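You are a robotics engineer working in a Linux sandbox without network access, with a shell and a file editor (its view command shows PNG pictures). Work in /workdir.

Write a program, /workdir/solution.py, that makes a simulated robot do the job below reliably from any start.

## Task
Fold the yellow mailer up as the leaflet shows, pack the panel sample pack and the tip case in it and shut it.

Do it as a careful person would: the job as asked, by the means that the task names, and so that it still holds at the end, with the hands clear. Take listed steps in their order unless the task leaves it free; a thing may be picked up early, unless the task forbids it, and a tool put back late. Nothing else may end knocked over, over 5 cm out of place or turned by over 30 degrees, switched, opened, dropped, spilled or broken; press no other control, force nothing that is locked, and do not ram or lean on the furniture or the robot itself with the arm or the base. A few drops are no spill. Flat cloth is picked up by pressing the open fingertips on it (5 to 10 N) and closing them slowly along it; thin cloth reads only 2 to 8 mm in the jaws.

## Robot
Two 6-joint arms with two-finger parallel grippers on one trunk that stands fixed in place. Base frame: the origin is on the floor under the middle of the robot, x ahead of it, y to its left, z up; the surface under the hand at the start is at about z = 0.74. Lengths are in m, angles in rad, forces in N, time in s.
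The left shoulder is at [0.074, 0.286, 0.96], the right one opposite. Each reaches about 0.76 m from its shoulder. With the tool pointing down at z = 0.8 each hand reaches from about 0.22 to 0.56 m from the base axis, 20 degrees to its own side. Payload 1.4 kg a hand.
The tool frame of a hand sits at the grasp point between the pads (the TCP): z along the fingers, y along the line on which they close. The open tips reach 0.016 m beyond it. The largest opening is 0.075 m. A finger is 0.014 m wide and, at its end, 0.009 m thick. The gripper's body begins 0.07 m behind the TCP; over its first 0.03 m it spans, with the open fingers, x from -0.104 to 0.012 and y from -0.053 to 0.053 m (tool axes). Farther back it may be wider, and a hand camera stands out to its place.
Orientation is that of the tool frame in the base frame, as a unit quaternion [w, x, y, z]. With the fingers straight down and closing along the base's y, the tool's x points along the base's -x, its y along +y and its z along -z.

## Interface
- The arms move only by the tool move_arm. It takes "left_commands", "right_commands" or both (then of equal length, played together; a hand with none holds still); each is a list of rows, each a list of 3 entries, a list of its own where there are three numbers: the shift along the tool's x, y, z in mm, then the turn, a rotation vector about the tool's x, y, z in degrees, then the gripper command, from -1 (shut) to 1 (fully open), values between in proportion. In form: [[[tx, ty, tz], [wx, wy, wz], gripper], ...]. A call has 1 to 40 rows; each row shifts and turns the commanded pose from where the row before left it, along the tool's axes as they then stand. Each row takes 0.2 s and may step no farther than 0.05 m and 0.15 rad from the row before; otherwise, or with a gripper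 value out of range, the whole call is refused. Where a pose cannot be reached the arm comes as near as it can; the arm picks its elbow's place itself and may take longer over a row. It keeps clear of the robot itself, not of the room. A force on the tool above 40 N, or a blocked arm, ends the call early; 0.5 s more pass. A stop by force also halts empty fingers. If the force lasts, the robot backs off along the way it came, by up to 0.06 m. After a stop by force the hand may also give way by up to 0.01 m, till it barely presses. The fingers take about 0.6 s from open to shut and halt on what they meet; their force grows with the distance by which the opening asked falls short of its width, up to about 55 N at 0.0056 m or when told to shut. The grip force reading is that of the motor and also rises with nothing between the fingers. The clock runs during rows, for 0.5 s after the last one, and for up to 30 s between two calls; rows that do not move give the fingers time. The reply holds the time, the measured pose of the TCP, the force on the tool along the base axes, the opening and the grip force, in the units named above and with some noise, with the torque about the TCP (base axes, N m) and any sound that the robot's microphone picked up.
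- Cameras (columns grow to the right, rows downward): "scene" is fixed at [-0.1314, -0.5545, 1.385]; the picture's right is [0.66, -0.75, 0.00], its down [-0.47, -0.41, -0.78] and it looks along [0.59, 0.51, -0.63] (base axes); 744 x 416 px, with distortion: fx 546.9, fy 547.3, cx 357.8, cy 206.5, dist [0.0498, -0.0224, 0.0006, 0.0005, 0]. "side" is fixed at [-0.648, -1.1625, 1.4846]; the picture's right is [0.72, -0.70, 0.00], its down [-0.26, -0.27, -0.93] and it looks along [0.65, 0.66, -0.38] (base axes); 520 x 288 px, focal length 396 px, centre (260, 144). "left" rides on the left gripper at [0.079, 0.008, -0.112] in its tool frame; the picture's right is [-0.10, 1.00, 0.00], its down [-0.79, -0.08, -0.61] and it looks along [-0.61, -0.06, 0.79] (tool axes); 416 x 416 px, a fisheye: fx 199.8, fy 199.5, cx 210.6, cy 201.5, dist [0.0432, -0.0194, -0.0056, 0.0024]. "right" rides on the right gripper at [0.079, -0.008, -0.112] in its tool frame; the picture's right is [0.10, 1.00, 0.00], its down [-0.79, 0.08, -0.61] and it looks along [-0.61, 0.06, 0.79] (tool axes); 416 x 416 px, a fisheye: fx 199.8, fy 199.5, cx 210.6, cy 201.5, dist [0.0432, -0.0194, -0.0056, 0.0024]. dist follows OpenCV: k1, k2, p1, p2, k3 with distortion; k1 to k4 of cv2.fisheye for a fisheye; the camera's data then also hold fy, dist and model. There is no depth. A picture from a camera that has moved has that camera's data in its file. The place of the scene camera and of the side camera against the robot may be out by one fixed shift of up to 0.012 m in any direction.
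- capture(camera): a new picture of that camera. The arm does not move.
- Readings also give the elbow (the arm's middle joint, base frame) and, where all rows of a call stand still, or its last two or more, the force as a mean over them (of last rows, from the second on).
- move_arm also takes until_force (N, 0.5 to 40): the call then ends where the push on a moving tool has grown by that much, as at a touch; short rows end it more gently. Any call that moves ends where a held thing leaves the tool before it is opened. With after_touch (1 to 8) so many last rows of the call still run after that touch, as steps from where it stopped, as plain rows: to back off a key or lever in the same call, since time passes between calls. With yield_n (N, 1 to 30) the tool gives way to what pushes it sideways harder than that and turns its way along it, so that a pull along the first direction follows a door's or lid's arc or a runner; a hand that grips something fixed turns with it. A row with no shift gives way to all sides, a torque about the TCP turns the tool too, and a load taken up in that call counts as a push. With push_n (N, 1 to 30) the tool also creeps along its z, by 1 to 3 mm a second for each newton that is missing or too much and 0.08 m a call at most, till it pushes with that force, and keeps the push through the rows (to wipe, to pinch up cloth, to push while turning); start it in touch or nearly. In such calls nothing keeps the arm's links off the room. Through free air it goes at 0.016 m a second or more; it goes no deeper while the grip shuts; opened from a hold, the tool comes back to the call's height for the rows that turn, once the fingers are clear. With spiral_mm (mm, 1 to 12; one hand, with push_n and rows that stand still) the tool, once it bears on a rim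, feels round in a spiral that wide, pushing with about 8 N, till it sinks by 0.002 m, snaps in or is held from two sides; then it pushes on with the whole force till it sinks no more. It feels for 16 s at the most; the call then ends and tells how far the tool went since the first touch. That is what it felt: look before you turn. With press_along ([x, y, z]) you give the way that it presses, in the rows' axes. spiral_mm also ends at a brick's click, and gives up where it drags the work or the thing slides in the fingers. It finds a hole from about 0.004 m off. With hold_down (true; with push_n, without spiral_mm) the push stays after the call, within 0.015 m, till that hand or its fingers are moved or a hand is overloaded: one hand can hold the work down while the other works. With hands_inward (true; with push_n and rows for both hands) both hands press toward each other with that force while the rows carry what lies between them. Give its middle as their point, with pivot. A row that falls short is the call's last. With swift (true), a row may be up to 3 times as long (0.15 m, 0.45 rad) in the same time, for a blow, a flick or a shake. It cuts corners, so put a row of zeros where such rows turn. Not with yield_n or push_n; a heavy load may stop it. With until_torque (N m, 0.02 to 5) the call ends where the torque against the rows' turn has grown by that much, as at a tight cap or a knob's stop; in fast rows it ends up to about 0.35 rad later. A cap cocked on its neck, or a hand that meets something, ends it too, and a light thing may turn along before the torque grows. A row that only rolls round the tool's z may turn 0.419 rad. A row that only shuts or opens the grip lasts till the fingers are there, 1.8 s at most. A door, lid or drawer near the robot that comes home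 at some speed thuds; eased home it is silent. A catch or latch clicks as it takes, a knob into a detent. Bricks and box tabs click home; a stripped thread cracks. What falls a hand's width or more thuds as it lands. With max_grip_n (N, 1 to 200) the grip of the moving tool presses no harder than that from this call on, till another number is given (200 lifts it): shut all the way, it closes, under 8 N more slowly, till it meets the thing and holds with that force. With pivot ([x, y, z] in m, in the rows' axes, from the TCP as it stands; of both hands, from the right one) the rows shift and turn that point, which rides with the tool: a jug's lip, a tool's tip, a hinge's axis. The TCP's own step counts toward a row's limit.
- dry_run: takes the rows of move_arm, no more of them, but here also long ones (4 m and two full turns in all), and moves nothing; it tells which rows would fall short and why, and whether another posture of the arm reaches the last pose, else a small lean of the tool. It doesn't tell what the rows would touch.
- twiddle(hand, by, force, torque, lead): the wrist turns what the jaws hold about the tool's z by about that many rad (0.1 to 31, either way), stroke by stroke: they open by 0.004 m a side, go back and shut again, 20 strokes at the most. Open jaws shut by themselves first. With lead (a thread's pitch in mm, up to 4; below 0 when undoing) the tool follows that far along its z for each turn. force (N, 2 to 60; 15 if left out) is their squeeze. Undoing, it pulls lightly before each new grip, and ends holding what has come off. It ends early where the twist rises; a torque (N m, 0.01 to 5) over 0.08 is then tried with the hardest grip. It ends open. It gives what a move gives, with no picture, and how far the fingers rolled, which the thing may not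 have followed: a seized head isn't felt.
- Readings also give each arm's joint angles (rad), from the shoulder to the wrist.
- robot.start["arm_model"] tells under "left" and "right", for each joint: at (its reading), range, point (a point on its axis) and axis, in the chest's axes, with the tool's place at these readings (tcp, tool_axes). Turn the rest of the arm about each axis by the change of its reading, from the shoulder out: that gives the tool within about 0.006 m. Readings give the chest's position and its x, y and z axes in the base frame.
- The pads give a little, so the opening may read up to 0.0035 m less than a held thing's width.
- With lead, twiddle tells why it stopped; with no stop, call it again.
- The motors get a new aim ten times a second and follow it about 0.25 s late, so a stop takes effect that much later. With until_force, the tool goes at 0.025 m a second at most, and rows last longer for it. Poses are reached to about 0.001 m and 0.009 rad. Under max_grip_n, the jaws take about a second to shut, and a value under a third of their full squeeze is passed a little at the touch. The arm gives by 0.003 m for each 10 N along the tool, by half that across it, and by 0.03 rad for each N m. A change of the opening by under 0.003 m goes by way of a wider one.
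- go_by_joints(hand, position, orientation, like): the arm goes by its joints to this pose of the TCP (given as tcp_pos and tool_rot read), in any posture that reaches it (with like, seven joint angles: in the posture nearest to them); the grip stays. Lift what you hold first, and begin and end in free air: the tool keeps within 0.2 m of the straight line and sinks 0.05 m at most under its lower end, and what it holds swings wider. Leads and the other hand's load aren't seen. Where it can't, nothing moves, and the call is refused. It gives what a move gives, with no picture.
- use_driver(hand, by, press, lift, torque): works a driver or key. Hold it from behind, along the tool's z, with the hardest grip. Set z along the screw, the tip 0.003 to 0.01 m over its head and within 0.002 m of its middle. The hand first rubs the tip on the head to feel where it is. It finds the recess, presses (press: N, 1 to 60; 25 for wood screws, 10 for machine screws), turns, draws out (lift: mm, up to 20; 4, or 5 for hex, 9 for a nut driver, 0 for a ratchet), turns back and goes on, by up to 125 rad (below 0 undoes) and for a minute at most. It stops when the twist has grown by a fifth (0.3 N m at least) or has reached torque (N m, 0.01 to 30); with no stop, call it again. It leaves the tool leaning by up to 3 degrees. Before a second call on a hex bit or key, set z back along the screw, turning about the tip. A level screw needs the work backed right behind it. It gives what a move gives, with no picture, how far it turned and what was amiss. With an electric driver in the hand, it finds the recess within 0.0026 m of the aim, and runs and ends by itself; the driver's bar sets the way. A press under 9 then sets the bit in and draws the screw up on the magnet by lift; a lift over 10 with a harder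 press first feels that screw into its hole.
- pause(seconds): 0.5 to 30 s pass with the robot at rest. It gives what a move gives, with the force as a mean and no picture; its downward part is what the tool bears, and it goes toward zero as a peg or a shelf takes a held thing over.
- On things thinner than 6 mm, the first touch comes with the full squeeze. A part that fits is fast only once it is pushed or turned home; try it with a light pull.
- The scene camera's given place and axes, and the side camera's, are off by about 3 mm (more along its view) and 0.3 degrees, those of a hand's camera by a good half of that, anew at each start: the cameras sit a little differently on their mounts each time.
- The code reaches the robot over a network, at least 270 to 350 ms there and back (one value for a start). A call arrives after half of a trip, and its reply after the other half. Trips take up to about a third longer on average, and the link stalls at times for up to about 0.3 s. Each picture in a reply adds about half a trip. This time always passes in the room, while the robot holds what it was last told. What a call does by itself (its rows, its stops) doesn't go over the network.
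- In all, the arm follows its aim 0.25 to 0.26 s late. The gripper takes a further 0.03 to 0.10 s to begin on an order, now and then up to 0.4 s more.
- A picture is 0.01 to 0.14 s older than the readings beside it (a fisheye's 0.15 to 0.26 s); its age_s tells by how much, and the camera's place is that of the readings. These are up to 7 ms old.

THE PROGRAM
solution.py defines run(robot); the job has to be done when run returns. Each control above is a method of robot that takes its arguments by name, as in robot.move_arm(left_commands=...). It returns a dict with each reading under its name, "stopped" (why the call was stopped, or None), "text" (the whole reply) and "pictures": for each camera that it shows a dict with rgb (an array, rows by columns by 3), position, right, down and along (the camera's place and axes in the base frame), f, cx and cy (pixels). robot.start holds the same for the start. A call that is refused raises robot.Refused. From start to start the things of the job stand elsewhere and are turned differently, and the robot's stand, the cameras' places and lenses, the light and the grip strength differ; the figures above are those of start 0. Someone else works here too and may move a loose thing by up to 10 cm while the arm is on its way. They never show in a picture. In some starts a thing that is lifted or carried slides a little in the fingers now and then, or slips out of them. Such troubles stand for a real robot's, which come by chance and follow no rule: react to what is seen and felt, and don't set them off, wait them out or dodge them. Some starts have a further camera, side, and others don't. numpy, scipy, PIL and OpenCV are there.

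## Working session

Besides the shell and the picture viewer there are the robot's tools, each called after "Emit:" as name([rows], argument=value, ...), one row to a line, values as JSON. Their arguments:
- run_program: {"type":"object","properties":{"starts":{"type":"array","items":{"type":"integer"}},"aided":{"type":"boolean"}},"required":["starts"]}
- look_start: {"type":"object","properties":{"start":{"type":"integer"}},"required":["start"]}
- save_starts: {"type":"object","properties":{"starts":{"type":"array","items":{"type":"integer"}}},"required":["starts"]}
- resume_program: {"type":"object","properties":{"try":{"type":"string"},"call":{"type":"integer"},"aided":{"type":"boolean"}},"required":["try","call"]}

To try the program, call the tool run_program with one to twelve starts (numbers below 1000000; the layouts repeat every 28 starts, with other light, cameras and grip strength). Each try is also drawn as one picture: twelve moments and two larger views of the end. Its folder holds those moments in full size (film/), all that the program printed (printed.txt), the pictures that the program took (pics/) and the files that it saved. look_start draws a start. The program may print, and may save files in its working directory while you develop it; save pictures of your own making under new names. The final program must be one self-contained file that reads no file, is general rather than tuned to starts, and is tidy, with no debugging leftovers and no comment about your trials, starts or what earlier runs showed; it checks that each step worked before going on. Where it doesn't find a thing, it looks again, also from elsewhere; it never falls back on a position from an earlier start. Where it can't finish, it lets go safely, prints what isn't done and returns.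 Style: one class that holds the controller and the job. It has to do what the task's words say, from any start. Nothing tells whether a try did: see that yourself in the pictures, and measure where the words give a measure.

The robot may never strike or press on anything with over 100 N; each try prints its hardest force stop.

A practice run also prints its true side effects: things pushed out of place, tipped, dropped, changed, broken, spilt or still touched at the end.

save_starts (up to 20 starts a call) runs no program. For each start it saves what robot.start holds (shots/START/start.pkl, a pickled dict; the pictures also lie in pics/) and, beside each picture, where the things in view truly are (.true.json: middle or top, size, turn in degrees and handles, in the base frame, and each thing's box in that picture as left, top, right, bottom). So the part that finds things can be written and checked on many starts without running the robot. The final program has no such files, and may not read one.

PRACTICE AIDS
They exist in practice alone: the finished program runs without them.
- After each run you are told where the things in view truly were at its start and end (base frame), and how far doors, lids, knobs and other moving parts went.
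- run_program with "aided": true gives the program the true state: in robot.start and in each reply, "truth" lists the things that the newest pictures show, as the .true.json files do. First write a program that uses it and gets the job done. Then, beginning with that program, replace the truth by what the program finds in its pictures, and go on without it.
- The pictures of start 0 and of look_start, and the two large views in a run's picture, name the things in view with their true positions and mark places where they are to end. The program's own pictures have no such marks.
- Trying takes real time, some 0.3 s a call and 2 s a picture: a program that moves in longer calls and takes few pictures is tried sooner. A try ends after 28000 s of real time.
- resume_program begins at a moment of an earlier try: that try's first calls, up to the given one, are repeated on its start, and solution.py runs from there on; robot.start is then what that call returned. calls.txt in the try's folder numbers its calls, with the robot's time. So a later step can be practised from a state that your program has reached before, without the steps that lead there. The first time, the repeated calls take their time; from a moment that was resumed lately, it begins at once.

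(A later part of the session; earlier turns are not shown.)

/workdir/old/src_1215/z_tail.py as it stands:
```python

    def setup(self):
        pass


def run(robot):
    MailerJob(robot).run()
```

```bash
cd /workdir && ls && cat solution.py && cat hx.py && wc -l src/*.py && cat mk.sh ed.py lg.sh
```

```text
__pycache__
cal.pkl
cal1.py
cal2.py
cal3.py
cal4.py
cal6.pkl
cal_033_start18.pkl
cal_033_start9.pkl
cam.py
chk.py
d1.py
d2.py
d3.py
d4.py
d5.py
d6.py
d7.py
design.py
dev.py
e1.py
ed.py
flat.py
g3.py
geo.py
guard.py
guard2.py
hand.py
handv.py
hx.py
job.py
last.sh
lg.sh
lib0.py
m1.py
m2.py
m3.py
m4.py
m5.py
m6.py
mask1.py
mk.sh
mock.py
mont.py
mv.py
old
old_close.txt
ov.py
pics
r1.py
r2.py
r3.py
runs
shots
solution.py
src
start0
sv.py
t1.py
t2.py
t3.py
t4.py
t5.py
t6.py
t7.py
tmpl.py
tmpl2.py
v
import sys; sys.path.insert(0,'/workdir')
from hx import *
def run(robot):
  d=Dev(robot); d.oracle=1; d.go()
"dev harness"
import sys,pickle,glob,copy,types,os
sys.path.insert(0,'/workdir')
from job import *
np.set_printoptions(suppress=True,precision=1,linewidth=200)
NAME={'front wall':'front','back wall':'back','lid':'lid','tuck flap':'tuck'}
for s_,e_ in (('left','-'),('right','+')):
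    for a_,b_ in {'front ear':'front ear','back ear':'back ear','outer wall':'outer','wall top':'top','inner wall':'inner','lid wing':'wing'}.items(): NAME[s_+' '+a_]=b_+e_
SH=lambda n:n.replace('front ear','fe').replace('back ear','be').replace('front','F').replace('back','B').replace('outer','o').replace('inner','i').replace('top','t').replace('wing','w')
class Spy:
    def __init__(s,robot,n0=0):
        s.robot=robot; s.start=robot.start; s.Refused=robot.Refused; s.n=n0; s.ang={}; s.things={}; s.fresh=set(); s.see(robot.start)
    def see(s,r):
        if 'truth' not in r: return
        s.fresh=set()
        for t in r['truth']:
            s.things[t['name']]=t
            if 'now' in t and t['name'][14:] in NAME: s.ang[NAME[t['name'][14:]]]=t['now']; s.fresh.add(NAME[t['name'][14:]])
    def __getattr__(s,k):
        f=getattr(s.robot,k)
        def g(**kw):
            r=f(**kw); s.n+=1; s.see(r)
            if k!='dry_run':
                if r.get('stopped') and 'until_force' not in kw: print('  STOP#%d'%s.n,r['stopped'][:110])
                for a,b in r.items():
                    if 'out of reach' in a: print('  SHORT#%d'%s.n,a[:5],str(b)[-110:])
                for m in re.findall(r'[^\n]*(?:click|thud|crack|sound)[^\n]*',r.get('text','')): print('  #%d'%s.n,m[:90])
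            return r
        return g
LOG=open('log.txt','w',buffering=1) if os.path.basename(os.path.dirname(os.getcwd()))=='runs' else sys.stdout
def print(*a): LOG.write(' '.join(map(str,a))+'\n')
import job,builtins,traceback,time
job.print=lambda *a:(print('!!',*a),builtins.print(str(a[0])[:90]))
class Dev(MailerJob):
    oracle=0; quiet=0
    def __init__(s,robot,run=None,mark=None):
        s.shots=[]; s.marks={}; s.gauge=np.zeros(4)
        if run is None: super().__init__(Spy(robot)); return
        s.marks=pickle.load(open(f'/workdir/runs/{run}/marks.pkl','rb')); m=copy.deepcopy(s.marks[mark]); s.marks={k:v for k,v in s.marks.items() if v['n']<=m['n']}
        s.__dict__.update(m['d']); s.robot=Spy(robot,m['n']); s.robot.ang={**m['ang'],**s.robot.ang}; s.robot.things={**m['things'],**s.robot.things}
        if 't' in robot.start: s.reading=robot.start
        s.build_card_model()
    def core(s): return {k:v for k,v in s.__dict__.items() if k not in ('robot','shots','marks','panel_map','oracle','quiet')}
    def mark(s,name):
        d=s.core(); d['reading']={k:v for k,v in s.reading.items() if k!='pictures'}
        s.marks[name]=copy.deepcopy(dict(d=d,n=s.robot.n,ang=s.robot.ang,things=s.robot.things)); print(f'== {name} call {s.robot.n} t {s.reading["t"]:.0f}'); pickle.dump(s.marks,open('marks.pkl','wb'))
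    def save(s): pickle.dump(s.marks,open('marks.pkl','wb')); pickle.dump(s.shots,open('shots.pkl','wb'))
    def make_shot(s,side,p):
        s.shots.append(dict(side=side,p=p,reading={k:v for k,v in s.reading.items() if k not in('pictures','truth')},state=s.state.copy(),cov=s.cov.copy(),ang=dict(s.robot.ang),fresh=set(s.robot.fresh),things=dict(s.robot.things),n=s.robot.n,arms=s.arms,mounts=copy.deepcopy(s.mounts),holding=dict(s.holding),items=dict(s.items),gauge=s.gauge,by=[f.name for f in traceback.extract_stack()[-7:-2]]))
        return super().make_shot(side,p)
    def truebox(s):
        t=s.robot.things['yellow mailer']; return np.array([t['centre'][0]*1000,t['centre'][1]*1000,740,t['yaw']])
    def tell(s,tag='',side=None,across=0):
        o=f'{tag} #{s.robot.n}'
        if side:
            z=(inverse(s.box())@s.true_pose(side))[:3,2]; f=lambda v:','.join('%.0f'%(x+0.) for x in np.round(v)+0.)
            o+=f" {f(s.where(side,across))} ln{f(np.degrees(np.arctan2(-z[:2],-z[2])))} F{f(s.box()[:3,:3].T@np.array(s.reading[HAND[side]+'_ft_force']))}"
        if 'yellow mailer' in s.robot.things:
            b=s.truebox(); d=b-s.state[BOX]-s.gauge; d[3]=wrap(d[3]); d[:2]=s.box()[:2,:2].T@d[:2]; tl=s.robot.things['yellow mailer']['tilt']
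            if np.abs(d[[0,1,3]]).max()>2.5 or tl>1: o+=' dB%.0f,%.0f,%.0f'%tuple(d[[0,1,3]])+(f' tilt{tl}' if tl>1 else '')
            o+=' '+' '.join(f'{SH(k).replace(" ","")}={v:.0f}' for k,v in s.robot.ang.items() if abs(v-getattr(s,'told',{}).get(k,0))>=2)
            s.told={k:v if abs(v-getattr(s,'told',{}).get(k,0))>=2 else getattr(s,'told',{}).get(k,0) for k,v in s.robot.ang.items()}
        print(o)
    def note(s,tag='',side=None,across=0):
        if side: tag+=' w%.1f g%.0f'%(s.width(side),s.reading[HAND[side]+'_grasp_force'])
        if side and not s.quiet: s.robot.capture(camera='scene')
        s.tell(tag,side,across)
    def look(s,side):
        if not s.oracle: return super().look(side)
        s.snap(side); s.truth(); s.shots[-1].update(ang=dict(s.robot.ang),things=dict(s.robot.things),fresh=s.shots[-1]['fresh']|s.robot.fresh); return 1
    def truth(s):
        "set the estimate from the truth"
        s.robot.capture(camera='scene'); b=s.truebox()-s.gauge; b[3]=s.state[BOX][3]+wrap(b[3]-s.state[BOX][3])
        for i,sp in ((0,.7),(1,.7),(3,.5)): s.loosen(BOX.start+i,sp,b[i])
        for n,a in s.robot.ang.items(): s.expect(n,a,1)
    def explore(s):
        super().explore()
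        if 'yellow mailer' in s.robot.things:
            s.robot.capture(camera='scene'); s.gauge=s.truebox()-s.state[BOX]; s.gauge[3]=wrap(s.gauge[3]); print('gauge',s.gauge,'box',s.state[BOX],{k:v[:2,3] for k,v in s.items.items()})
    def achieve(s,what,done,action,tries=None):
        key=''.join(w[0] for w in what.split() if w!='the')+{'left':'','right':''}.get('','')
        if s.past:
            if key==s.past: s.past=None
            else: return True
        s.mark(key); c=[0]
        def act():
            c[0]+=1
            if c[0]>1: s.mark(key+str(c[0]))
            action(); s.tell(' end')
        ok=super().achieve(what,done,act,s.tries.get(key,s.tries['']))
        s.summary+=f' {key}:{c[0]}'
        return ok and key!=s.until
    def go(s,start=None,until=None,tries=3,**more):
        s.past=start and start.rstrip('0123456789'); s.until=until; s.tries={'':tries,'rfw':6,**more}; s.summary=''
        try: s.run()
        except Exception: builtins.print(traceback.format_exc()[-600:]); print(traceback.format_exc())
        finally: s.mark('end'); s.save(); builtins.print(s.summary)
   193 src/a_head.py
   105 src/b_kin.py
    77 src/c_card.py
   186 src/d_cam.py
   169 src/e_move.py
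   247 src/e_plan.py
   243 src/f_hold.py
   333 src/f_zfold.py
   193 src/g_pack.py
    61 src/z_tail.py
  1807 total
#!/bin/bash
cat /workdir/src/*.py > /workdir/job.py
"ed.sub(old,new) over src/*; ed.fn(name,text) replaces a method"
import glob,re,os
def sub(old,new):
    hits=[p for p in glob.glob('/workdir/src/*.py') if old in open(p).read()]
    assert len(hits)==1 and open(hits[0]).read().count(old)==1,('sub',len(hits),old[:80])
    s=open(hits[0]).read(); open(hits[0],'w').write(s.replace(old,new))
def fn(name,text):
    for p in glob.glob('/workdir/src/*.py'):
        s=open(p).read(); m=re.search(r'(    @staticmethod\n)?    def %s\(.*?(?=\n\n    (def |@|# ---)|\n\n\ndef |\n?\Z)'%name,s,re.S)
        if m: open(p,'w').write(s[:m.start()]+text.strip('\n')+s[m.end():]); return
    raise KeyError(name)
def show(*names):
    s=''.join(open(p).read() for p in sorted(glob.glob('/workdir/src/*.py')))
    for name in names: print(re.search(r'    def %s\(.*?(?=\n\n    (def |@|# ---)|\n\n\ndef |\n?\Z)'%name,s,re.S)[0])
import atexit; atexit.register(lambda:os.system('/workdir/mk.sh'))
if __name__=='__main__':
    import sys; show(*sys.argv[1:])
#!/bin/bash
# lg.sh RUNDIR [from [to]] : a run's log
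d=/workdir/runs/$1; [ -d $d ] || d=$(ls -d $d* | tail -1); f=$d/log.txt
sed -n "/== ${2:-[a-z]}/,/== ${3:-zzz} /p" $f | grep -v "^!! While\|^!! Not" | sed 's/ dB-\?0,-\?0,-\?0//; s/ (the readings.*//; s/stopped in row/row/; s/the force on the tool passed its limit at/force/; s/; the commanded pose.*//; s/ (1 is at the shoulder)//' | cut -c1-${W:-125}
```

```bash
cd /workdir && cat src/a_head.py src/e_move.py
```

```text
"""Fold a roll-end mailer, pack two items in it and shut it, with two arms.

Lengths are in mm and angles in degrees unless a name says otherwise. The box frame sits
on the table under the middle of the mailer's floor, x to its right, y toward its lid.
The right hand works on the side x > 0 and the left hand on the side x < 0.
"""
import contextlib
import re
from functools import partial

import cv2
import numpy as np
from scipy import ndimage
from scipy.spatial import cKDTree
from scipy.spatial.transform import Rotation

HAND = {-1: "left", 1: "right"}
END = {-1: "-", 1: "+"}
JOINTS = [0, 1, 3, 4, 5, 6]
UP = np.array([0.0, 0.0, 1.0])
TIP = 16.0
CARD = 2.7
TABLE_GUESS = 740.0
MAP_CORNER, MAP_STEP, MAP_SIZE = np.array([0.0, -750.0]), 5.0, (190, 290)
ITEMS = {"tip case": (104, 26, 17), "sample pack": (66, 44, 18)}
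# Where the fingertips let each item go, in the box frame, and how far the hand leans forward there.
BERTHS = {"tip case": ((4, 27, 14), 18), "sample pack": ((4, -14, 16), 0)}


def mirrored(half):
    return half + [(-x, y) for x, y in half[::-1]]


# Panels of the flat blank: parent, direction away from the crease, place of the crease
# along that direction, outline. A name that ends in + or - tells the side of the box.
PANELS = {
    "floor": (None, (0, 0), 0, mirrored([(88.2, -54), (88.2, 54)])),
    "front": ("floor", (0, -1), 54, mirrored([(4, -102.5), (9, -106), (11, -112.4), (85, -112.4), (85, -54)])),
    "back": ("floor", (0, 1), 54, mirrored([(85, 54), (85, 113.1)])),
    "lid": ("back", (0, 1), 113.1, mirrored([(77, 113.1), (77, 217.6)])),
    "tuck": ("lid", (0, 1), 217.6,
             mirrored([(72, 217.6), (72, 251), (70.5, 259), (66.2, 265.4), (60, 269.7), (52, 271.2)])),
}
EAR = [(85, 56.8), (131, 57), (134, 60), (134, 96.5), (110, 109.5), (85, 111)]
for _sign, _end in ((1, "+"), (-1, "-")):
    for _name, _parent, _crease, _outline in (
            ("front ear", "front", 85, [(x, -y) for x, y in EAR]),
            ("back ear", "back", 85, EAR),
            ("outer", "floor", 88.2, [(88.2, -55.3), (147.2, -55.3), (147.2, 55.3), (88.2, 55.3)]),
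            ("top", "outer" + _end, 147.2, [(147.2, -51), (154.2, -51), (154.2, 51), (147.2, 51)]),
            ("inner", "top" + _end, 154.2,
             [(154.2, -51), (211, -48), (211, -38), (214, -36), (214, -20), (211, -18),
              (211, 18), (214, 20), (214, 36), (211, 38), (211, 48), (154.2, 51)]),
            ("wing", "lid", 77, [(77, 115.5), (95, 122.5), (105, 131), (115, 143), (126.3, 160),
                                 (126.3, 194.5), (77, 211.8)])):
        PANELS[_name + _end] = (_parent, (_sign, 0), _crease, [(_sign * x, y) for x, y in _outline])
INDEX = {name: i for i, name in enumerate(PANELS)}

# The hands' most demanding poses in each step, for work on the side x > 0: the working (1) or
# the other (-1) hand, its fingertips in the box frame, its facing and its lean.
STEPS = {
    "book": [(1, (50, -76, 24), 0, (0, 0)), (1, (50, 143, 80), 0, (0, 12)), (1, (50, 40, 130), 0, (0, -32)),
             (1, (50, -5, 108), 0, (0, -20)), (-1, (-60, 100, 5), 180, (-38, 14)), (-1, (-130, 100, 110), 180, (-30, 0)),
             (1, (55, -112, 32), 0, (30, 0)), (-1, (-62, 22, 5), 180, (-30, -8))],
    "front": [(1, (55, -112, 32), 0, (30, 0)), (1, (55, -10, 20), 0, (30, 0)), (-1, (-62, 22, 5), 180, (-30, -8))],
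    "ears": [(1, (165, 75, 20), -90, (43, -15)), (1, (160, 20, 28), 0, (43, -20)), (1, (55, 35, 18), 0, (43, -20)),
             (1, (165, -66, 20), 0, (43, -12)), (1, (60, -30, 20), 0, (43, 14)), (-1, (-38, -56, 24), 180, (-27, -6))],
    "roll": [(1, (225, -8, 12), -90, (40, -33)), (1, (64, -8, 76), -90, (35, -33)), (1, (75, -8, 17), -90, (0, -33)),
             (-1, (-85, 22, 30), -90, (0, -44)), (-1, (-85, -8, 35), -90, (0, -33))],
    "pack": [(1, (4, 28, 8), 0, (10, -18)), (1, (4, -13, 22), 0, (10, 0)), (1, (4, 0, 100), 0, (25, -18))],
    "wing": [(1, (150, 70, 105), 0, (55, 0)), (1, (54, 25, 105), 0, (55, 0)), (-1, (-85, -8, 35), -90, (0, -33))],
    "tuck": [(1, (120, 85, 185), -90, (15, -35)), (1, (20, 20, 150), -90, (15, -35)), (-1, (-64, 62, 111), 180, (-66, 0)),
             (-1, (-150, 62, 135), 180, (-66, 0)), (1, (85, -8, 35), -90, (0, -33))],
    "shut": [(1, (0, 50, 205), 0, (25, 0)), (1, (0, 30, 150), 0, (25, -35)), (1, (0, -50, 60), 0, (25, -20))],
}

# Layout of the estimated state: per arm, its joints' offsets, sags and gains and the errors
# of its foot and of its camera's mount; the error of the picture in hand; the box's x, y, z
# and yaw; the angle of every crease.
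ARM = {-1: slice(0, 30), 1: slice(30, 60)}
SHOT = slice(60, 66)
BOX = slice(66, 70)
FOLD = 70
ARM_SPREAD = ([.01, .015, .015, .035, .03, .04] + [1e-4, .0015, .004, .01, .006, 1e-4] + [.005, .005, .008, .012, .005, .002]
              + [9, 4, 4] + [.012] * 3 + [1.5] * 3 + [.003] * 3)
SHOT_SPREAD = [.6] * 3 + [.004] * 3


def turn(vector):
    """Rotation matrix of a rotation vector in radians."""
    angle = np.linalg.norm(vector)
    if angle < 1e-12:
        return np.eye(3)
    x, y, z = np.asarray(vector) / angle
    k = np.array([[0, -z, y], [z, 0, -x], [-y, x, 0]])
    return np.eye(3) + np.sin(angle) * k + (1 - np.cos(angle)) * k @ k


def turn_vector(rotation):
    return Rotation.from_matrix(rotation).as_rotvec()


def frame(rotation=np.eye(3), place=(0, 0, 0)):
    pose = np.eye(4)
    pose[:3, :3], pose[:3, 3] = rotation, place
    return pose


def inverse(pose):
    return frame(pose[:3, :3].T, -pose[:3, :3].T @ pose[:3, 3])


def apply(pose, points):
    """Points moved by a pose, or by each of an array of poses."""
    points = np.asarray(points, float)
    shift = pose[..., None, :3, 3] if pose.ndim > 2 and points.ndim > 1 else pose[..., :3, 3]
    return points @ np.swapaxes(pose[..., :3, :3], -1, -2) + shift


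def raised(pose, height):
    return frame(place=UP * height) @ pose


def planar(x, y, z, yaw):
    """Level pose, or an array of them."""
    x, y, z, yaw = np.broadcast_arrays(x, y, z, np.radians(yaw))
    cos, sin, zero = np.cos(yaw), np.sin(yaw), np.zeros(yaw.shape)
    entries = [cos, -sin, zero, x, sin, cos, zero, y, zero, zero, zero + 1, z, zero, zero, zero, zero + 1]
    return np.stack(entries, -1).reshape(*yaw.shape, 4, 4)


def lattice(*axes):
    return np.stack(np.meshgrid(*axes, indexing="ij"), -1)


def blend(a, b, share):
    rotation = a[:3, :3] @ turn(share * turn_vector(a[:3, :3].T @ b[:3, :3]))
    return frame(rotation, a[:3, 3] + share * (b[:3, 3] - a[:3, 3]))


def polar(angle):
    return np.array([np.cos(np.radians(angle)), np.sin(np.radians(angle))])


def wrap(angle):
    return (angle + 180) % 360 - 180


def tool(tip, facing, lean=(0, 0), across=0.0):
    """Pose of a hand that points down, with its fingertips at `tip`.

    `facing` is the heading of the side that carries the camera, `lean` tips the wrist toward
    (x, y) by that many degrees, and `across` moves the point meant along the jaws' line.
    """
    rotation = turn(np.cross(UP, np.radians([*lean, 0]))) @ turn(UP * np.radians(facing)) @ np.diag([1., -1, -1])
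    return frame(rotation, np.asarray(tip, float) - rotation @ (0, across, TIP))


def grip_pose(kind, end):
    """Pose in the box frame of a hand that holds the box."""
    if kind == "wall":
        return tool((85 * end, -8, 35), -90, (0, -33))
    if kind == "upright front":
        return tool((38 * end, -56.5, 24), 90 - 90 * end, (27 * end, -6))
    return tool((50 * end, -54, 24), 90 - 90 * end)


def heading(pose):
    return np.degrees(np.arctan2(pose[..., 1, 0], pose[..., 0, 0]))


class Mishap(Exception):
    """Raised where a step has gone wrong and is to be begun again."""


class MailerJob:
    def __init__(self, robot):
        self.robot = robot
        self.reading = robot.start
        self.arms = {side: self.read_arm(robot.start["arm_model"][name]) for side, name in HAND.items()}
        self.command = {side: self.forward(side, self.joints(side)) for side in HAND}
        self.opening = {side: 75.0 for side in HAND}
        self.lead = {side: np.zeros(3) for side in HAND}
        self.mounts = {side: [] for side in HAND}
        self.state = np.zeros(FOLD + len(PANELS))
        self.state[BOX] = 350, 0, TABLE_GUESS, -90
        spread = ARM_SPREAD * 2 + SHOT_SPREAD + [100, 100, 8, 50] + [.3] * len(PANELS)
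        self.cov = np.diag(np.square(spread))
        self.walls, self.items, self.table_colour = [], {}, {}
        self.holding, self.packed, self.locked, self.moves, self.clicks = {}, set(), set(), dict.fromkeys(ITEMS, 0), 0
        self.explored = self.cleared = False
        self.clutter = self.support = np.full(MAP_SIZE[::-1], 300.0)
        self.build_card_model()

    # ------------------------------------------------------------------ moving

    def at(self, tip, facing, lean=(0, 0), across=0.0):
        """A hand's pose in the base frame, from its pose at the box."""
        return self.box() @ tool(tip, facing, lean, across)

    def posture(self, side, goal, margin=0.03):
        return self.solve(side, goal, self.postures(side, goal), margin)

    def aim(self, side, goal):
        """The pose to command so that the hand truly comes to the goal."""
        joints = self.posture(side, goal, -.05)[0]
        command = goal
        for _ in range(2):
            actual = self.corrected(side, joints, self.weight_torques(side, joints), self.state)
            command = self.forward(side, joints) @ inverse(actual) @ goal
            joints = self.solve(side, command, joints, -.05)[0]
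        return command

    def rebase(self, side):
        """Take the measured pose for the commanded one; right only while the hand is free."""
        self.command[side] = self.forward(side, self.joints(side))

    def play(self, side, path, **options):
        """Run a list of (commanded pose, opening)."""
        while path:
            rows = []
            for pose, self.opening[side] in path[:40]:
                step, self.command[side] = inverse(self.command[side]) @ pose, pose
                rows.append([step[:3, 3].tolist(), np.degrees(turn_vector(step[:3, :3])).tolist(),
                             float(np.clip(self.opening[side] / 37.5 - 1, -1, 1))])
            self.reading = self.robot.move_arm(**{HAND[side] + "_commands": rows}, **options)
            stopped, path, played = self.reading["stopped"], path[40:], path[:40]
            self.clicks += self.reading["text"].count("click")
            short = re.findall(r"short by ([\d.]+) m and ([\d.]+) rad", self.reading["text"])
            if stopped or short:
                self.rebase(side)
            if stopped and "left the tool" in stopped and side not in self.holding:
                path = played[int(re.search(r"row (\d+)", stopped)[1]):] + path
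                if path:
                    path = [(blend(self.command[side], path[0][0], .5), path[0][1])] + path
            elif stopped:
                raise Mishap(stopped.split(";")[0])
            elif any(float(way) > .013 or float(angle) > .13 for way, angle in short):
                raise Mishap(f"the {HAND[side]} arm fell short")

    @staticmethod
    def apart(a, b):
        """How far (about mm) two poses lie from each other."""
        return np.linalg.norm(np.r_[a[:3, 3] - b[:3, 3], 100 * turn_vector(a[:3, :3].T @ b[:3, :3])])

    def line(self, side, goals, step=10.0, opening=None):
        """Rows through the goals in straight lines. A goal may come with an opening of its own."""
        path, pose, width = [], self.command[side], self.opening[side] if opening is None else opening
        for goal in goals:
            goal, wanted = goal if isinstance(goal, tuple) else (goal, width)
            target = self.aim(side, goal)
            change = inverse(pose) @ target
            count = max(1, int(np.ceil(max(np.linalg.norm(change[:3, 3]) / step,
                                           np.linalg.norm(turn_vector(change[:3, :3])) / .11))))
            path += [(blend(pose, target, k / count), width + (wanted - width) * k / count) for k in range(1, count + 1)]
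            pose, width = target, wanted
        return path

    def move(self, side, *goals, step=10.0, opening=None, **options):
        self.play(side, self.line(side, goals, step, opening), **options)

    def stay(self, side, rows, opening=None, **options):
        self.play(side, [(self.command[side], self.opening[side] if opening is None else opening)] * rows, **options)

    def sweep(self, side, goals):
        """Commanded poses through the goals by the joints, for long moves in free air."""
        path, joints = [], self.joints(side)
        for goal in goals:
            target, start = self.posture(side, self.aim(side, goal))[0], joints
            for count in range(1, 80):
                poses = [self.forward(side, start + (target - start) * k / count) for k in range(count + 1)]
                steps = [inverse(a) @ b for a, b in zip(poses, poses[1:])]
                if all(np.linalg.norm(s[:3, 3]) < 36 and np.trace(s[:3, :3]) > 1 + 2 * np.cos(.13) for s in steps):
                    break
            path, joints = path + poses[1:] + poses[-1:], target

    def travel(self, side, goal, opening=None):
        """Go to a pose through free air, by a higher way if the direct one passes too near something."""
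        self.rebase(side)
        start, opening = self.true_pose(side), self.opening[side] if opening is None else opening
        lifted = lambda pose, height: raised(pose, max(0, self.state[BOX][2] + height - pose[2, 3]))
        wide = max(opening, self.opening[side])
        margin = lambda poses: np.minimum(self.hand_room(side, poses, wide), self.ease(side, poses) + 15)
        needed, best = min(22, *margin(np.array([start, goal]))) - 6, None
        for vias in ([], *([lifted(start, height), lifted(goal, height)] for height in (120, 190, 260)),
                     [lifted(start, 200), self.perch(side), lifted(goal, 200)]):
            path = self.sweep(side, vias + [goal])
            between = np.array([blend(a, b, share) for a, b in zip(path, path[1:]) for share in (.5, 1)])
            least = margin(between @ inverse(self.command[side]) @ start).min()
            if best is None or least > best[0] + 2:
                best = least, path
            if least >= needed:
                break
        self.play(side, [(pose, opening) for pose in best[1]])

    def perch(self, side):
        """Where a hand waits: drawn in, and as far to its own side as the walls allow."""
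        bearings = -side * np.arange(15, -51, -5) if self.walls else np.array([-28 + 13 * side])
        poses = planar(*self.arms[side]["points"][0, :2], 0, bearings) @ tool((190, 0, 1050), 180, (-30, 0))
        return poses[np.argmax(np.minimum(self.ease(side, poses), 22))]

    def park(self, side):
        self.let_go(side)
        if self.apart(self.true_pose(side), self.perch(side)) > 30:
            self.travel(side, self.perch(side))

    def rise(self, side, height):
        """Straight up, till the fingertips are that high over the table."""
        self.rebase(side)
        self.move(side, raised(self.true_pose(side), max(0.0, height - self.where(side)[2])), step=20)

    def settle(self, side, goal, tolerance=1.0):
        """In free air, correct what the soft joints have left over."""
        for _ in range(3):
            self.rebase(side)
            if np.linalg.norm(apply(self.true_pose(side), (0, 0, TIP)) - apply(goal, (0, 0, TIP))) < tolerance:
                break
            self.move(side, goal)
        self.rebase(side)

    def wait(self, seconds):
        self.reading = self.robot.pause(seconds=seconds)

    def width(self, side):
        return self.reading[HAND[side] + "_gripper_width"] * 1000

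    def push(self, side, rows, force, **options):
        """Stand still and press straight down."""
        self.stay(side, rows, push_n=force, press_along=self.downward(side), **options)

    def downward(self, side):
        return (-self.true_pose(side)[2, :3]).tolist()

    def touch_down(self, side, force):
        """From just above the card, come down on it softly and then press."""
        self.push(side, 7, 4)
        self.push(side, 4, force)

    def press_down(self, side, force=12):
        """Press down, and keep pressing while the other hand works."""
        self.touch_down(side, force)
        self.push(side, 2, force, hold_down=True)

    def follow(self, side, goals, tolerance=3.0, most=25, holder=None):
        """Against a load, lead the soft arm through goals that ride with the box, which another hand may hold."""
        goals = [goal if isinstance(goal, tuple) else (goal, self.opening[side]) for goal in goals]
        goals = [(inverse(self.box()) @ pose, opening) for pose, opening in goals]
        hold = inverse(self.true_pose(holder)) @ self.box() if holder else None
        for pose, opening in goals:
            for _ in range(3):
                self.move(side, (frame(place=self.lead[side]) @ self.box() @ pose, opening), step=6)
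                if holder:
                    self.set_box(self.true_pose(holder) @ hold)
                missing = apply(self.box() @ pose, (0, 0, TIP)) - apply(self.true_pose(side), (0, 0, TIP))
                lead = self.lead[side] + missing * (1, 1, .6)
                self.lead[side] = lead * min(1, most / np.linalg.norm(lead))
                if np.linalg.norm(missing) < tolerance:
                    break

    def set_box(self, pose):
        self.state[BOX] += (*(pose[:2, 3] - self.state[BOX][:2]), 0, wrap(heading(pose) - self.state[BOX][3]))
```

```bash
cd /workdir && cat src/f_hold.py src/z_tail.py
```

```text
    # ------------------------------------------------------------------ holding and moving the box

    def note(self, *what):
        pass

    def look(self, side):
        return self.fit(self.snap(side))

    def watch(self, side, angles=(), shift=3, yaw=2.5):
        """Look again after a touch that has left creases at about these angles: name -> (angle, spread)."""
        for name, (angle, spread) in dict(angles).items():
            self.expect(name, angle, spread)
        self.box_may_have_moved(shift, yaw)
        return self.look(side)

    def approach(self, side, pose, opening):
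        """Go to a pose near the box, and make sure from there that the box is still where it was."""
        before = self.box()
        self.travel(side, pose, opening)
        self.watch(side, shift=1.5, yaw=1)
        if self.apart(before, self.box()) > 30:
            raise Mishap("the mailer has moved")

    def posed(self, angles):
        """The panels' frames with some creases at other angles."""
        state = self.state.copy()
        for name, angle in angles.items():
            state[FOLD + INDEX[name]] = angle
        return self.panel_frames(state)

    def pin(self, side, place, lean, force):
        """Press the card onto the table with shut fingertips, and keep pressing."""
        self.let_go(side)
        pose = lambda height: self.at((side * place[0], place[1], height), 90 - 90 * side, (side * lean[0], lean[1]))
        self.approach(side, pose(70), 0)
        near = pose(CARD + 5 + np.hypot(*lean) / 7)
        self.move(side, near, step=15)
        self.settle(side, near)
        self.holding[side] = "pin", side
        self.push(side, 6, 4)
        self.push(side, 5, force, hold_down=True)
        self.note("pinned", side)

    def clasp(self, side, grip, thinnest=.9, thickest=7):
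        """Shut the jaws, and check that they hold card."""
        self.stay(side, 4, 0, max_grip_n=200)
        self.holding[side] = grip
        self.note(grip[0], side)
        if not thinnest < self.width(side) < thickest:
            raise Mishap(f"the {HAND[side]} hand missed the {grip[0]}")

    def take(self, side, kind, end=None):
        """Have the hand hold the box, by one of its grips."""
        grip = kind, side if end is None else end
        if self.holding.get(side) != grip:
            self.let_go(side)
            if "front" in kind or -side not in self.holding:
                self.park(-side)
            {"front": self.grip_front, "upright front": self.grip_upright_front, "ear": self.grip_back_ear,
             "wall": self.grip_wall, "lid": self.grip_lid}[kind](side, grip)

    def let_go(self, side):
        """Open the jaws and draw the hand clear of what it holds."""
        if self.holding.get(side, (None,))[0] in ITEMS and self.holds(side):
            self.rise(side, 110)
            self.travel(side, raised(self.holding[side][1], 50))
            return self.set_down(side, raised(self.holding[side][1], 1), 60, 16)
        kind = self.holding.pop(side, (None,))[0]
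        if kind in ITEMS:
            self.items.pop(kind, None)
            self.stay(side, 3, 75, max_grip_n=200)
        elif kind == "front":
            self.rebase(side)
            pose, out = self.true_pose(side), -self.box()[:3, 1]
            self.move(side, (pose, 12), (frame(place=out * 6) @ pose, 40), (frame(place=out * 22) @ pose, 72), step=6)
            self.expect("front", 44, 10)
        elif kind not in (None, "pin"):
            self.stay(side, 3, 34)
        if kind:
            self.rebase(side)
            clear = self.true_pose(side) @ frame(place=(0, 0, -90 if kind == "lid" else -62))
            self.move(side, clear, raised(clear, 20), step=15)
            self.watch(side)

    def grip_front(self, side, grip):
        """Take the half raised front wall from above; it comes upright as the jaws close and rise with its edge."""
        def astride(angle, slack):
            cos, sin = polar(angle)
            depth = min(58.4 * (polar(start)[1] + max(sin - polar(max(start, 58))[1], 0)) - 6, 40)
            span = (depth * cos + CARD) / sin
            return self.at((grip[1] * 50, -54 - 58.4 * cos + span / 2, 58.4 * sin - depth), 90 - 90 * grip[1]), min(span + slack, 75)

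        start = min(self.angle("front"), 85)
        self.approach(side, raised(astride(start, 24)[0], 80), astride(start, 24)[1])
        start = min(self.angle("front"), 85)
        self.move(side, astride(start, 24))
        self.settle(side, astride(start, 24)[0], 2)
        self.move(side, astride(start, 10), astride(start, 2))
        self.move(side, *[astride(angle, -1) for angle in np.linspace(start, 90, 13)], astride(90, 0), astride(90, 0), max_grip_n=12)
        self.note("astride", side)
        self.stay(side, 2, 9)
        self.move(side, self.at((grip[1] * 50, -54, 20), 90 - 90 * grip[1]), step=4)
        self.clasp(side, grip)
        self.watch(side, {"front": (90, 4)}, 6)

    def grip_upright_front(self, side, grip):
        """Take the creased front wall from above, and hold it a little short of upright."""
        def astride(angle):
            return self.at((side * 38, -54 - 24 / np.tan(np.radians(angle)), 24), 90 - 90 * side, (side * 27, angle - 90))

        start = np.clip(self.angle("front"), 70, 90)
        self.approach(side, astride(start) @ frame(place=(0, 0, -75)), 36)
        self.move(side, astride(start), astride(84))
        self.settle(side, astride(84), 1.5)
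        self.clasp(side, grip)
        self.watch(side, {"front": (84, 3)})

    def grip_back_ear(self, side, grip):
        """Take a back ear, bring the back wall upright by it and press the box down."""
        def astride(angle):
            ear = self.posed({"back": angle, "back ear" + END[side]: 90})[INDEX["back ear" + END[side]]]
            return self.at(apply(ear, (side * 117, 84, CARD / 2)), -90, (0, 47 - angle))

        self.approach(side, raised(astride(self.angle("back")) @ frame(place=(0, 0, -50)), 30), 32)
        start = self.angle("back")
        self.move(side, astride(start) @ frame(place=(0, 0, -50)), astride(start))
        self.settle(side, astride(start), 1.5)
        self.clasp(side, grip)
        self.move(side, *[raised(astride(angle), 2) for angle in np.linspace(start, 85, 3)], step=6)
        self.press_down(side, 6)
        self.watch(side, {"back": (87, 3), "back ear" + END[side]: (90, 2)})
        self.trim_back(side)

    def trim_back(self, side):
        """Have the back wall a little short of upright, where a side flap can pass the lid and go in."""
        for _ in range(3):
            self.note("trim", side)
            if 85 < self.angle("back") < 89.3:
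                return
            hinge = self.box() @ frame(place=(0, 54, 0))
            self.rebase(side)
            turned = hinge @ frame(turn((np.radians(86.5 - self.angle("back")), 0, 0))) @ inverse(hinge)
            self.move(side, raised(turned @ self.true_pose(side), 3))
            self.press_down(side, 6)
            self.watch(side, {"back": (87, 2.5)})

    def grip_wall(self, side, grip):
        """Take a finished side wall; the hand leans the farther forward once the wings are being folded."""
        y, lean = (-15, 40) if self.angle("tuck") > 30 else (-8, 33)
        astride = lambda z: self.at((side * 85, y, z), -90, (0, -lean))
        self.approach(side, astride(85), 36)
        self.move(side, astride(85), astride(35))
        self.settle(side, astride(35))
        self.clasp(side, grip, 4, 14)

    def at_lid(self, side, out, up, inward, lean):
        """Pose of a hand that comes from the side, with its jaws across the lid's plane."""
        lid = self.panel_frames(self.state)[INDEX["lid"]] @ frame(turn((-np.pi / 2, 0, 0)), (0, 113.1, CARD / 2))
        return self.box() @ lid @ tool((side * out, -inward, up), 90 - 90 * side, (side * lean, 0))

    def grip_lid(self, side, grip):
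        """Take the upright lid from the side, over its flat wing."""
        self.approach(side, self.at_lid(side, 165, 80, 0, 66), 36)
        self.move(side, self.at_lid(side, 140, 70, 0, 66), self.at_lid(side, 64, 50, 0, 66))
        self.settle(side, self.at_lid(side, 64, 50, 0, 66), 1.5)
        self.clasp(side, grip)

    def carry(self, side, way):
        """Slide the box, which the hand holds, through places (x, y, z, yaw)."""
        self.park(-side)
        self.rebase(side)
        hold, places = inverse(self.box()) @ self.true_pose(side), np.vstack([self.state[BOX], *way])
        places[:, 3] = np.unwrap(places[:, 3], period=360)
        places[1:-1] = (places[:-2] + 2 * places[1:-1] + places[2:]) / 4
        self.move(side, *[raised(planar(*place), 5) @ hold for place in places], planar(*places[-1]) @ hold, step=12)
        self.placed(side, hold)

    def placed(self, side, hold):
        """Take the box's place from the hand that holds it, and check it in a picture."""
        self.set_box(self.true_pose(side) @ inverse(hold))
        self.watch(side, shift=4)
        self.note("placed", side)
        if self.width(side) < .9:
            raise Mishap("the mailer has slipped out")

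    def grips(self):
        """The ways in which the box can be moved as it is now: hand, kind of grip, end of the box."""
        if self.locked:
            return [(side, "wall", side) for side in self.locked]
        if self.angle("front") > 65 and all(kind != "front" for kind, _ in self.holding.values()):
            return [(side, "upright front", side) for side in HAND]
        return [(side, "front", end) for side in HAND for end in HAND]

    def bring(self, step, side, favourite=None, avoid=None):
        """Slide the box to where there is room for a step, if need be by one grip after another."""
        judge = lambda places: self.fitness(step, side, places, avoid)
        for _ in range(4):
            cost, plans = judge(self.state[BOX][None])[1][0] + (abs(wrap(self.state[BOX][3] + 90)) > 66) * 1e4, []
            for hand, *grip in self.grips():
                hold, held = grip_pose(*grip), self.holding.get(hand) == tuple(grip)
                if cost > 30 and (held or self.ease(hand, self.box() @ frame(place=(0, -22 * (grip[0] == "front"), -8)) @ hold) > 0):
                    price, _, way = self.route(hand, hold, judge)
                    if way:
                        plans.append((price + 25 * (not held) + 25 * (hand != favourite), hand, grip, way))
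            if not plans or min(plans)[0] > cost + 25:
                break
            _, hand, grip, way = min(plans)
            self.take(hand, *grip)
            self.carry(hand, way)
        self.note("room %s %.0f %s" % (step, judge(self.state[BOX][None])[0][0], self.state[BOX].round()))

    def nudge(self, pose, points, normals, middle, gyration, worth, height=0):
        """Push a thing along the table at that point of its rim after which `worth` rates its pose highest."""
        pushes, arms = -50 * normals, points - middle
        spins = np.cross(arms, pushes)[:, 2] / (gyration ** 2 + (arms ** 2).sum(1))
        ends = pose @ planar(*(points + pushes).T, np.degrees(spins)) @ planar(*(-points).T, 0)
        points, ways, plans = apply(pose, points * (1, 1, 0)), -normals @ pose[:3, :3].T, []
        values = worth(ends)
        for index in np.argsort(-values)[:24]:
            for side in HAND:
                bearing = np.degrees(np.arctan2(*(self.arms[side]["points"][0] - points[index])[1::-1]))
                leans = [size * ways[index, :2] for size in (7, 18)] + [size * polar(bearing) for size in (25, 42) if height]
                for lean in leans:
                    for facing in bearing + np.arange(-90, 91, 45):
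                        stroke = np.array([tool(points[index] + ways[index] * along + UP * up, facing, lean)
                                           for along, up in ((-24 - height, 60), (-24 - height, 7), (42, 7))])
                        if self.ease(side, stroke).min() > 4:
                            plans.append((np.linalg.norm(lean) / 10 - values[index], len(plans), side, stroke))
        for _, _, side, stroke in sorted(plans):
            if self.hand_room(side, stroke[1], 0) > 3:
                self.park(-side)
                self.travel(side, stroke[0], 0)
                self.move(side, stroke[1])
                self.settle(side, stroke[1])
                self.push(side, 7, 3)
                shift = frame(place=stroke[2][:3, 3] - stroke[1][:3, 3])
                self.play(side, [(blend(self.command[side], shift @ self.command[side], k / 14), 0) for k in range(1, 15)],
                          push_n=3, press_along=self.downward(side))
                self.note("nudged", side)
                self.rise(side, 130)
                return side
        raise Mishap("no place to push at is in reach")

    # ------------------------------------------------------------------ the job

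    def explore(self):
        shots = self.survey()
        shots += self.calibrate()
        self.note_items(shots)
        self.map_table(shots)
        self.explored = True

    def recover(self):
        """After a mishap, get both hands clear and see how things stand."""
        for side in sorted(HAND, key=lambda side: side in self.holding):
            if side not in self.holding and self.where(side)[2] < 215:
                self.holding[side] = "card" if self.opening[side] < self.width(side) - 1 else "pin", side
            for action in (self.let_go, self.park):
                with contextlib.suppress(Mishap):
                    action(side)

    def steps(self):
        """The job: what each step is called, whether it is done, and how to do it."""
        bent = lambda name, angle: lambda: self.angle(name) > angle
        yield "finding the mailer", lambda: self.explored, self.explore
        yield "clearing the table", lambda: self.cleared, self.clear_table
        yield "raising the front wall", bent("front", 27), self.raise_front
        yield "folding the back wall", bent("back", 52), self.crease_back
        yield "folding the front wall", bent("front", 70), self.crease_front
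        for side in (-1, 1):
            for wall in ("back", "front"):
                yield f"folding the {HAND[side]} {wall} ear", bent(f"{wall} ear{END[side]}", 76), partial(self.fold_ear, side, wall)
        for side in (1, -1):
            yield f"rolling the {HAND[side]} wall", partial(self.locked.__contains__, side), partial(self.roll_side, side)
        for name in ITEMS:
            yield f"packing the {name}", partial(self.packed.__contains__, name), partial(self.pack, name)
        yield "folding the right wing", bent("wing+", 88), partial(self.fold_wing, 1)
        yield "folding the tuck flap", bent("tuck", 45), self.fold_tuck
        yield "folding the left wing", bent("wing-", 88), partial(self.fold_wing, -1)
        yield "shutting the lid", lambda: self.lid_slope() < 12, self.shut_lid

    def achieve(self, what, done, action, tries=7):
        """Work at a step till it is seen to be done."""
        for _ in range(tries):
            if done():
                return True
            try:
                action()
            except Mishap as mishap:
                print(f"While {what}: {mishap}.")
                self.recover()
        return done()

    def run(self):
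        steps = list(self.steps())
        while steps and self.achieve(*steps[0]):
            steps.pop(0)
        self.recover()
        print("Not done: " + ", ".join(step[0] for step in steps) if steps else "The mailer is folded, packed and shut.")


def run(robot):
    MailerJob(robot).run()
```

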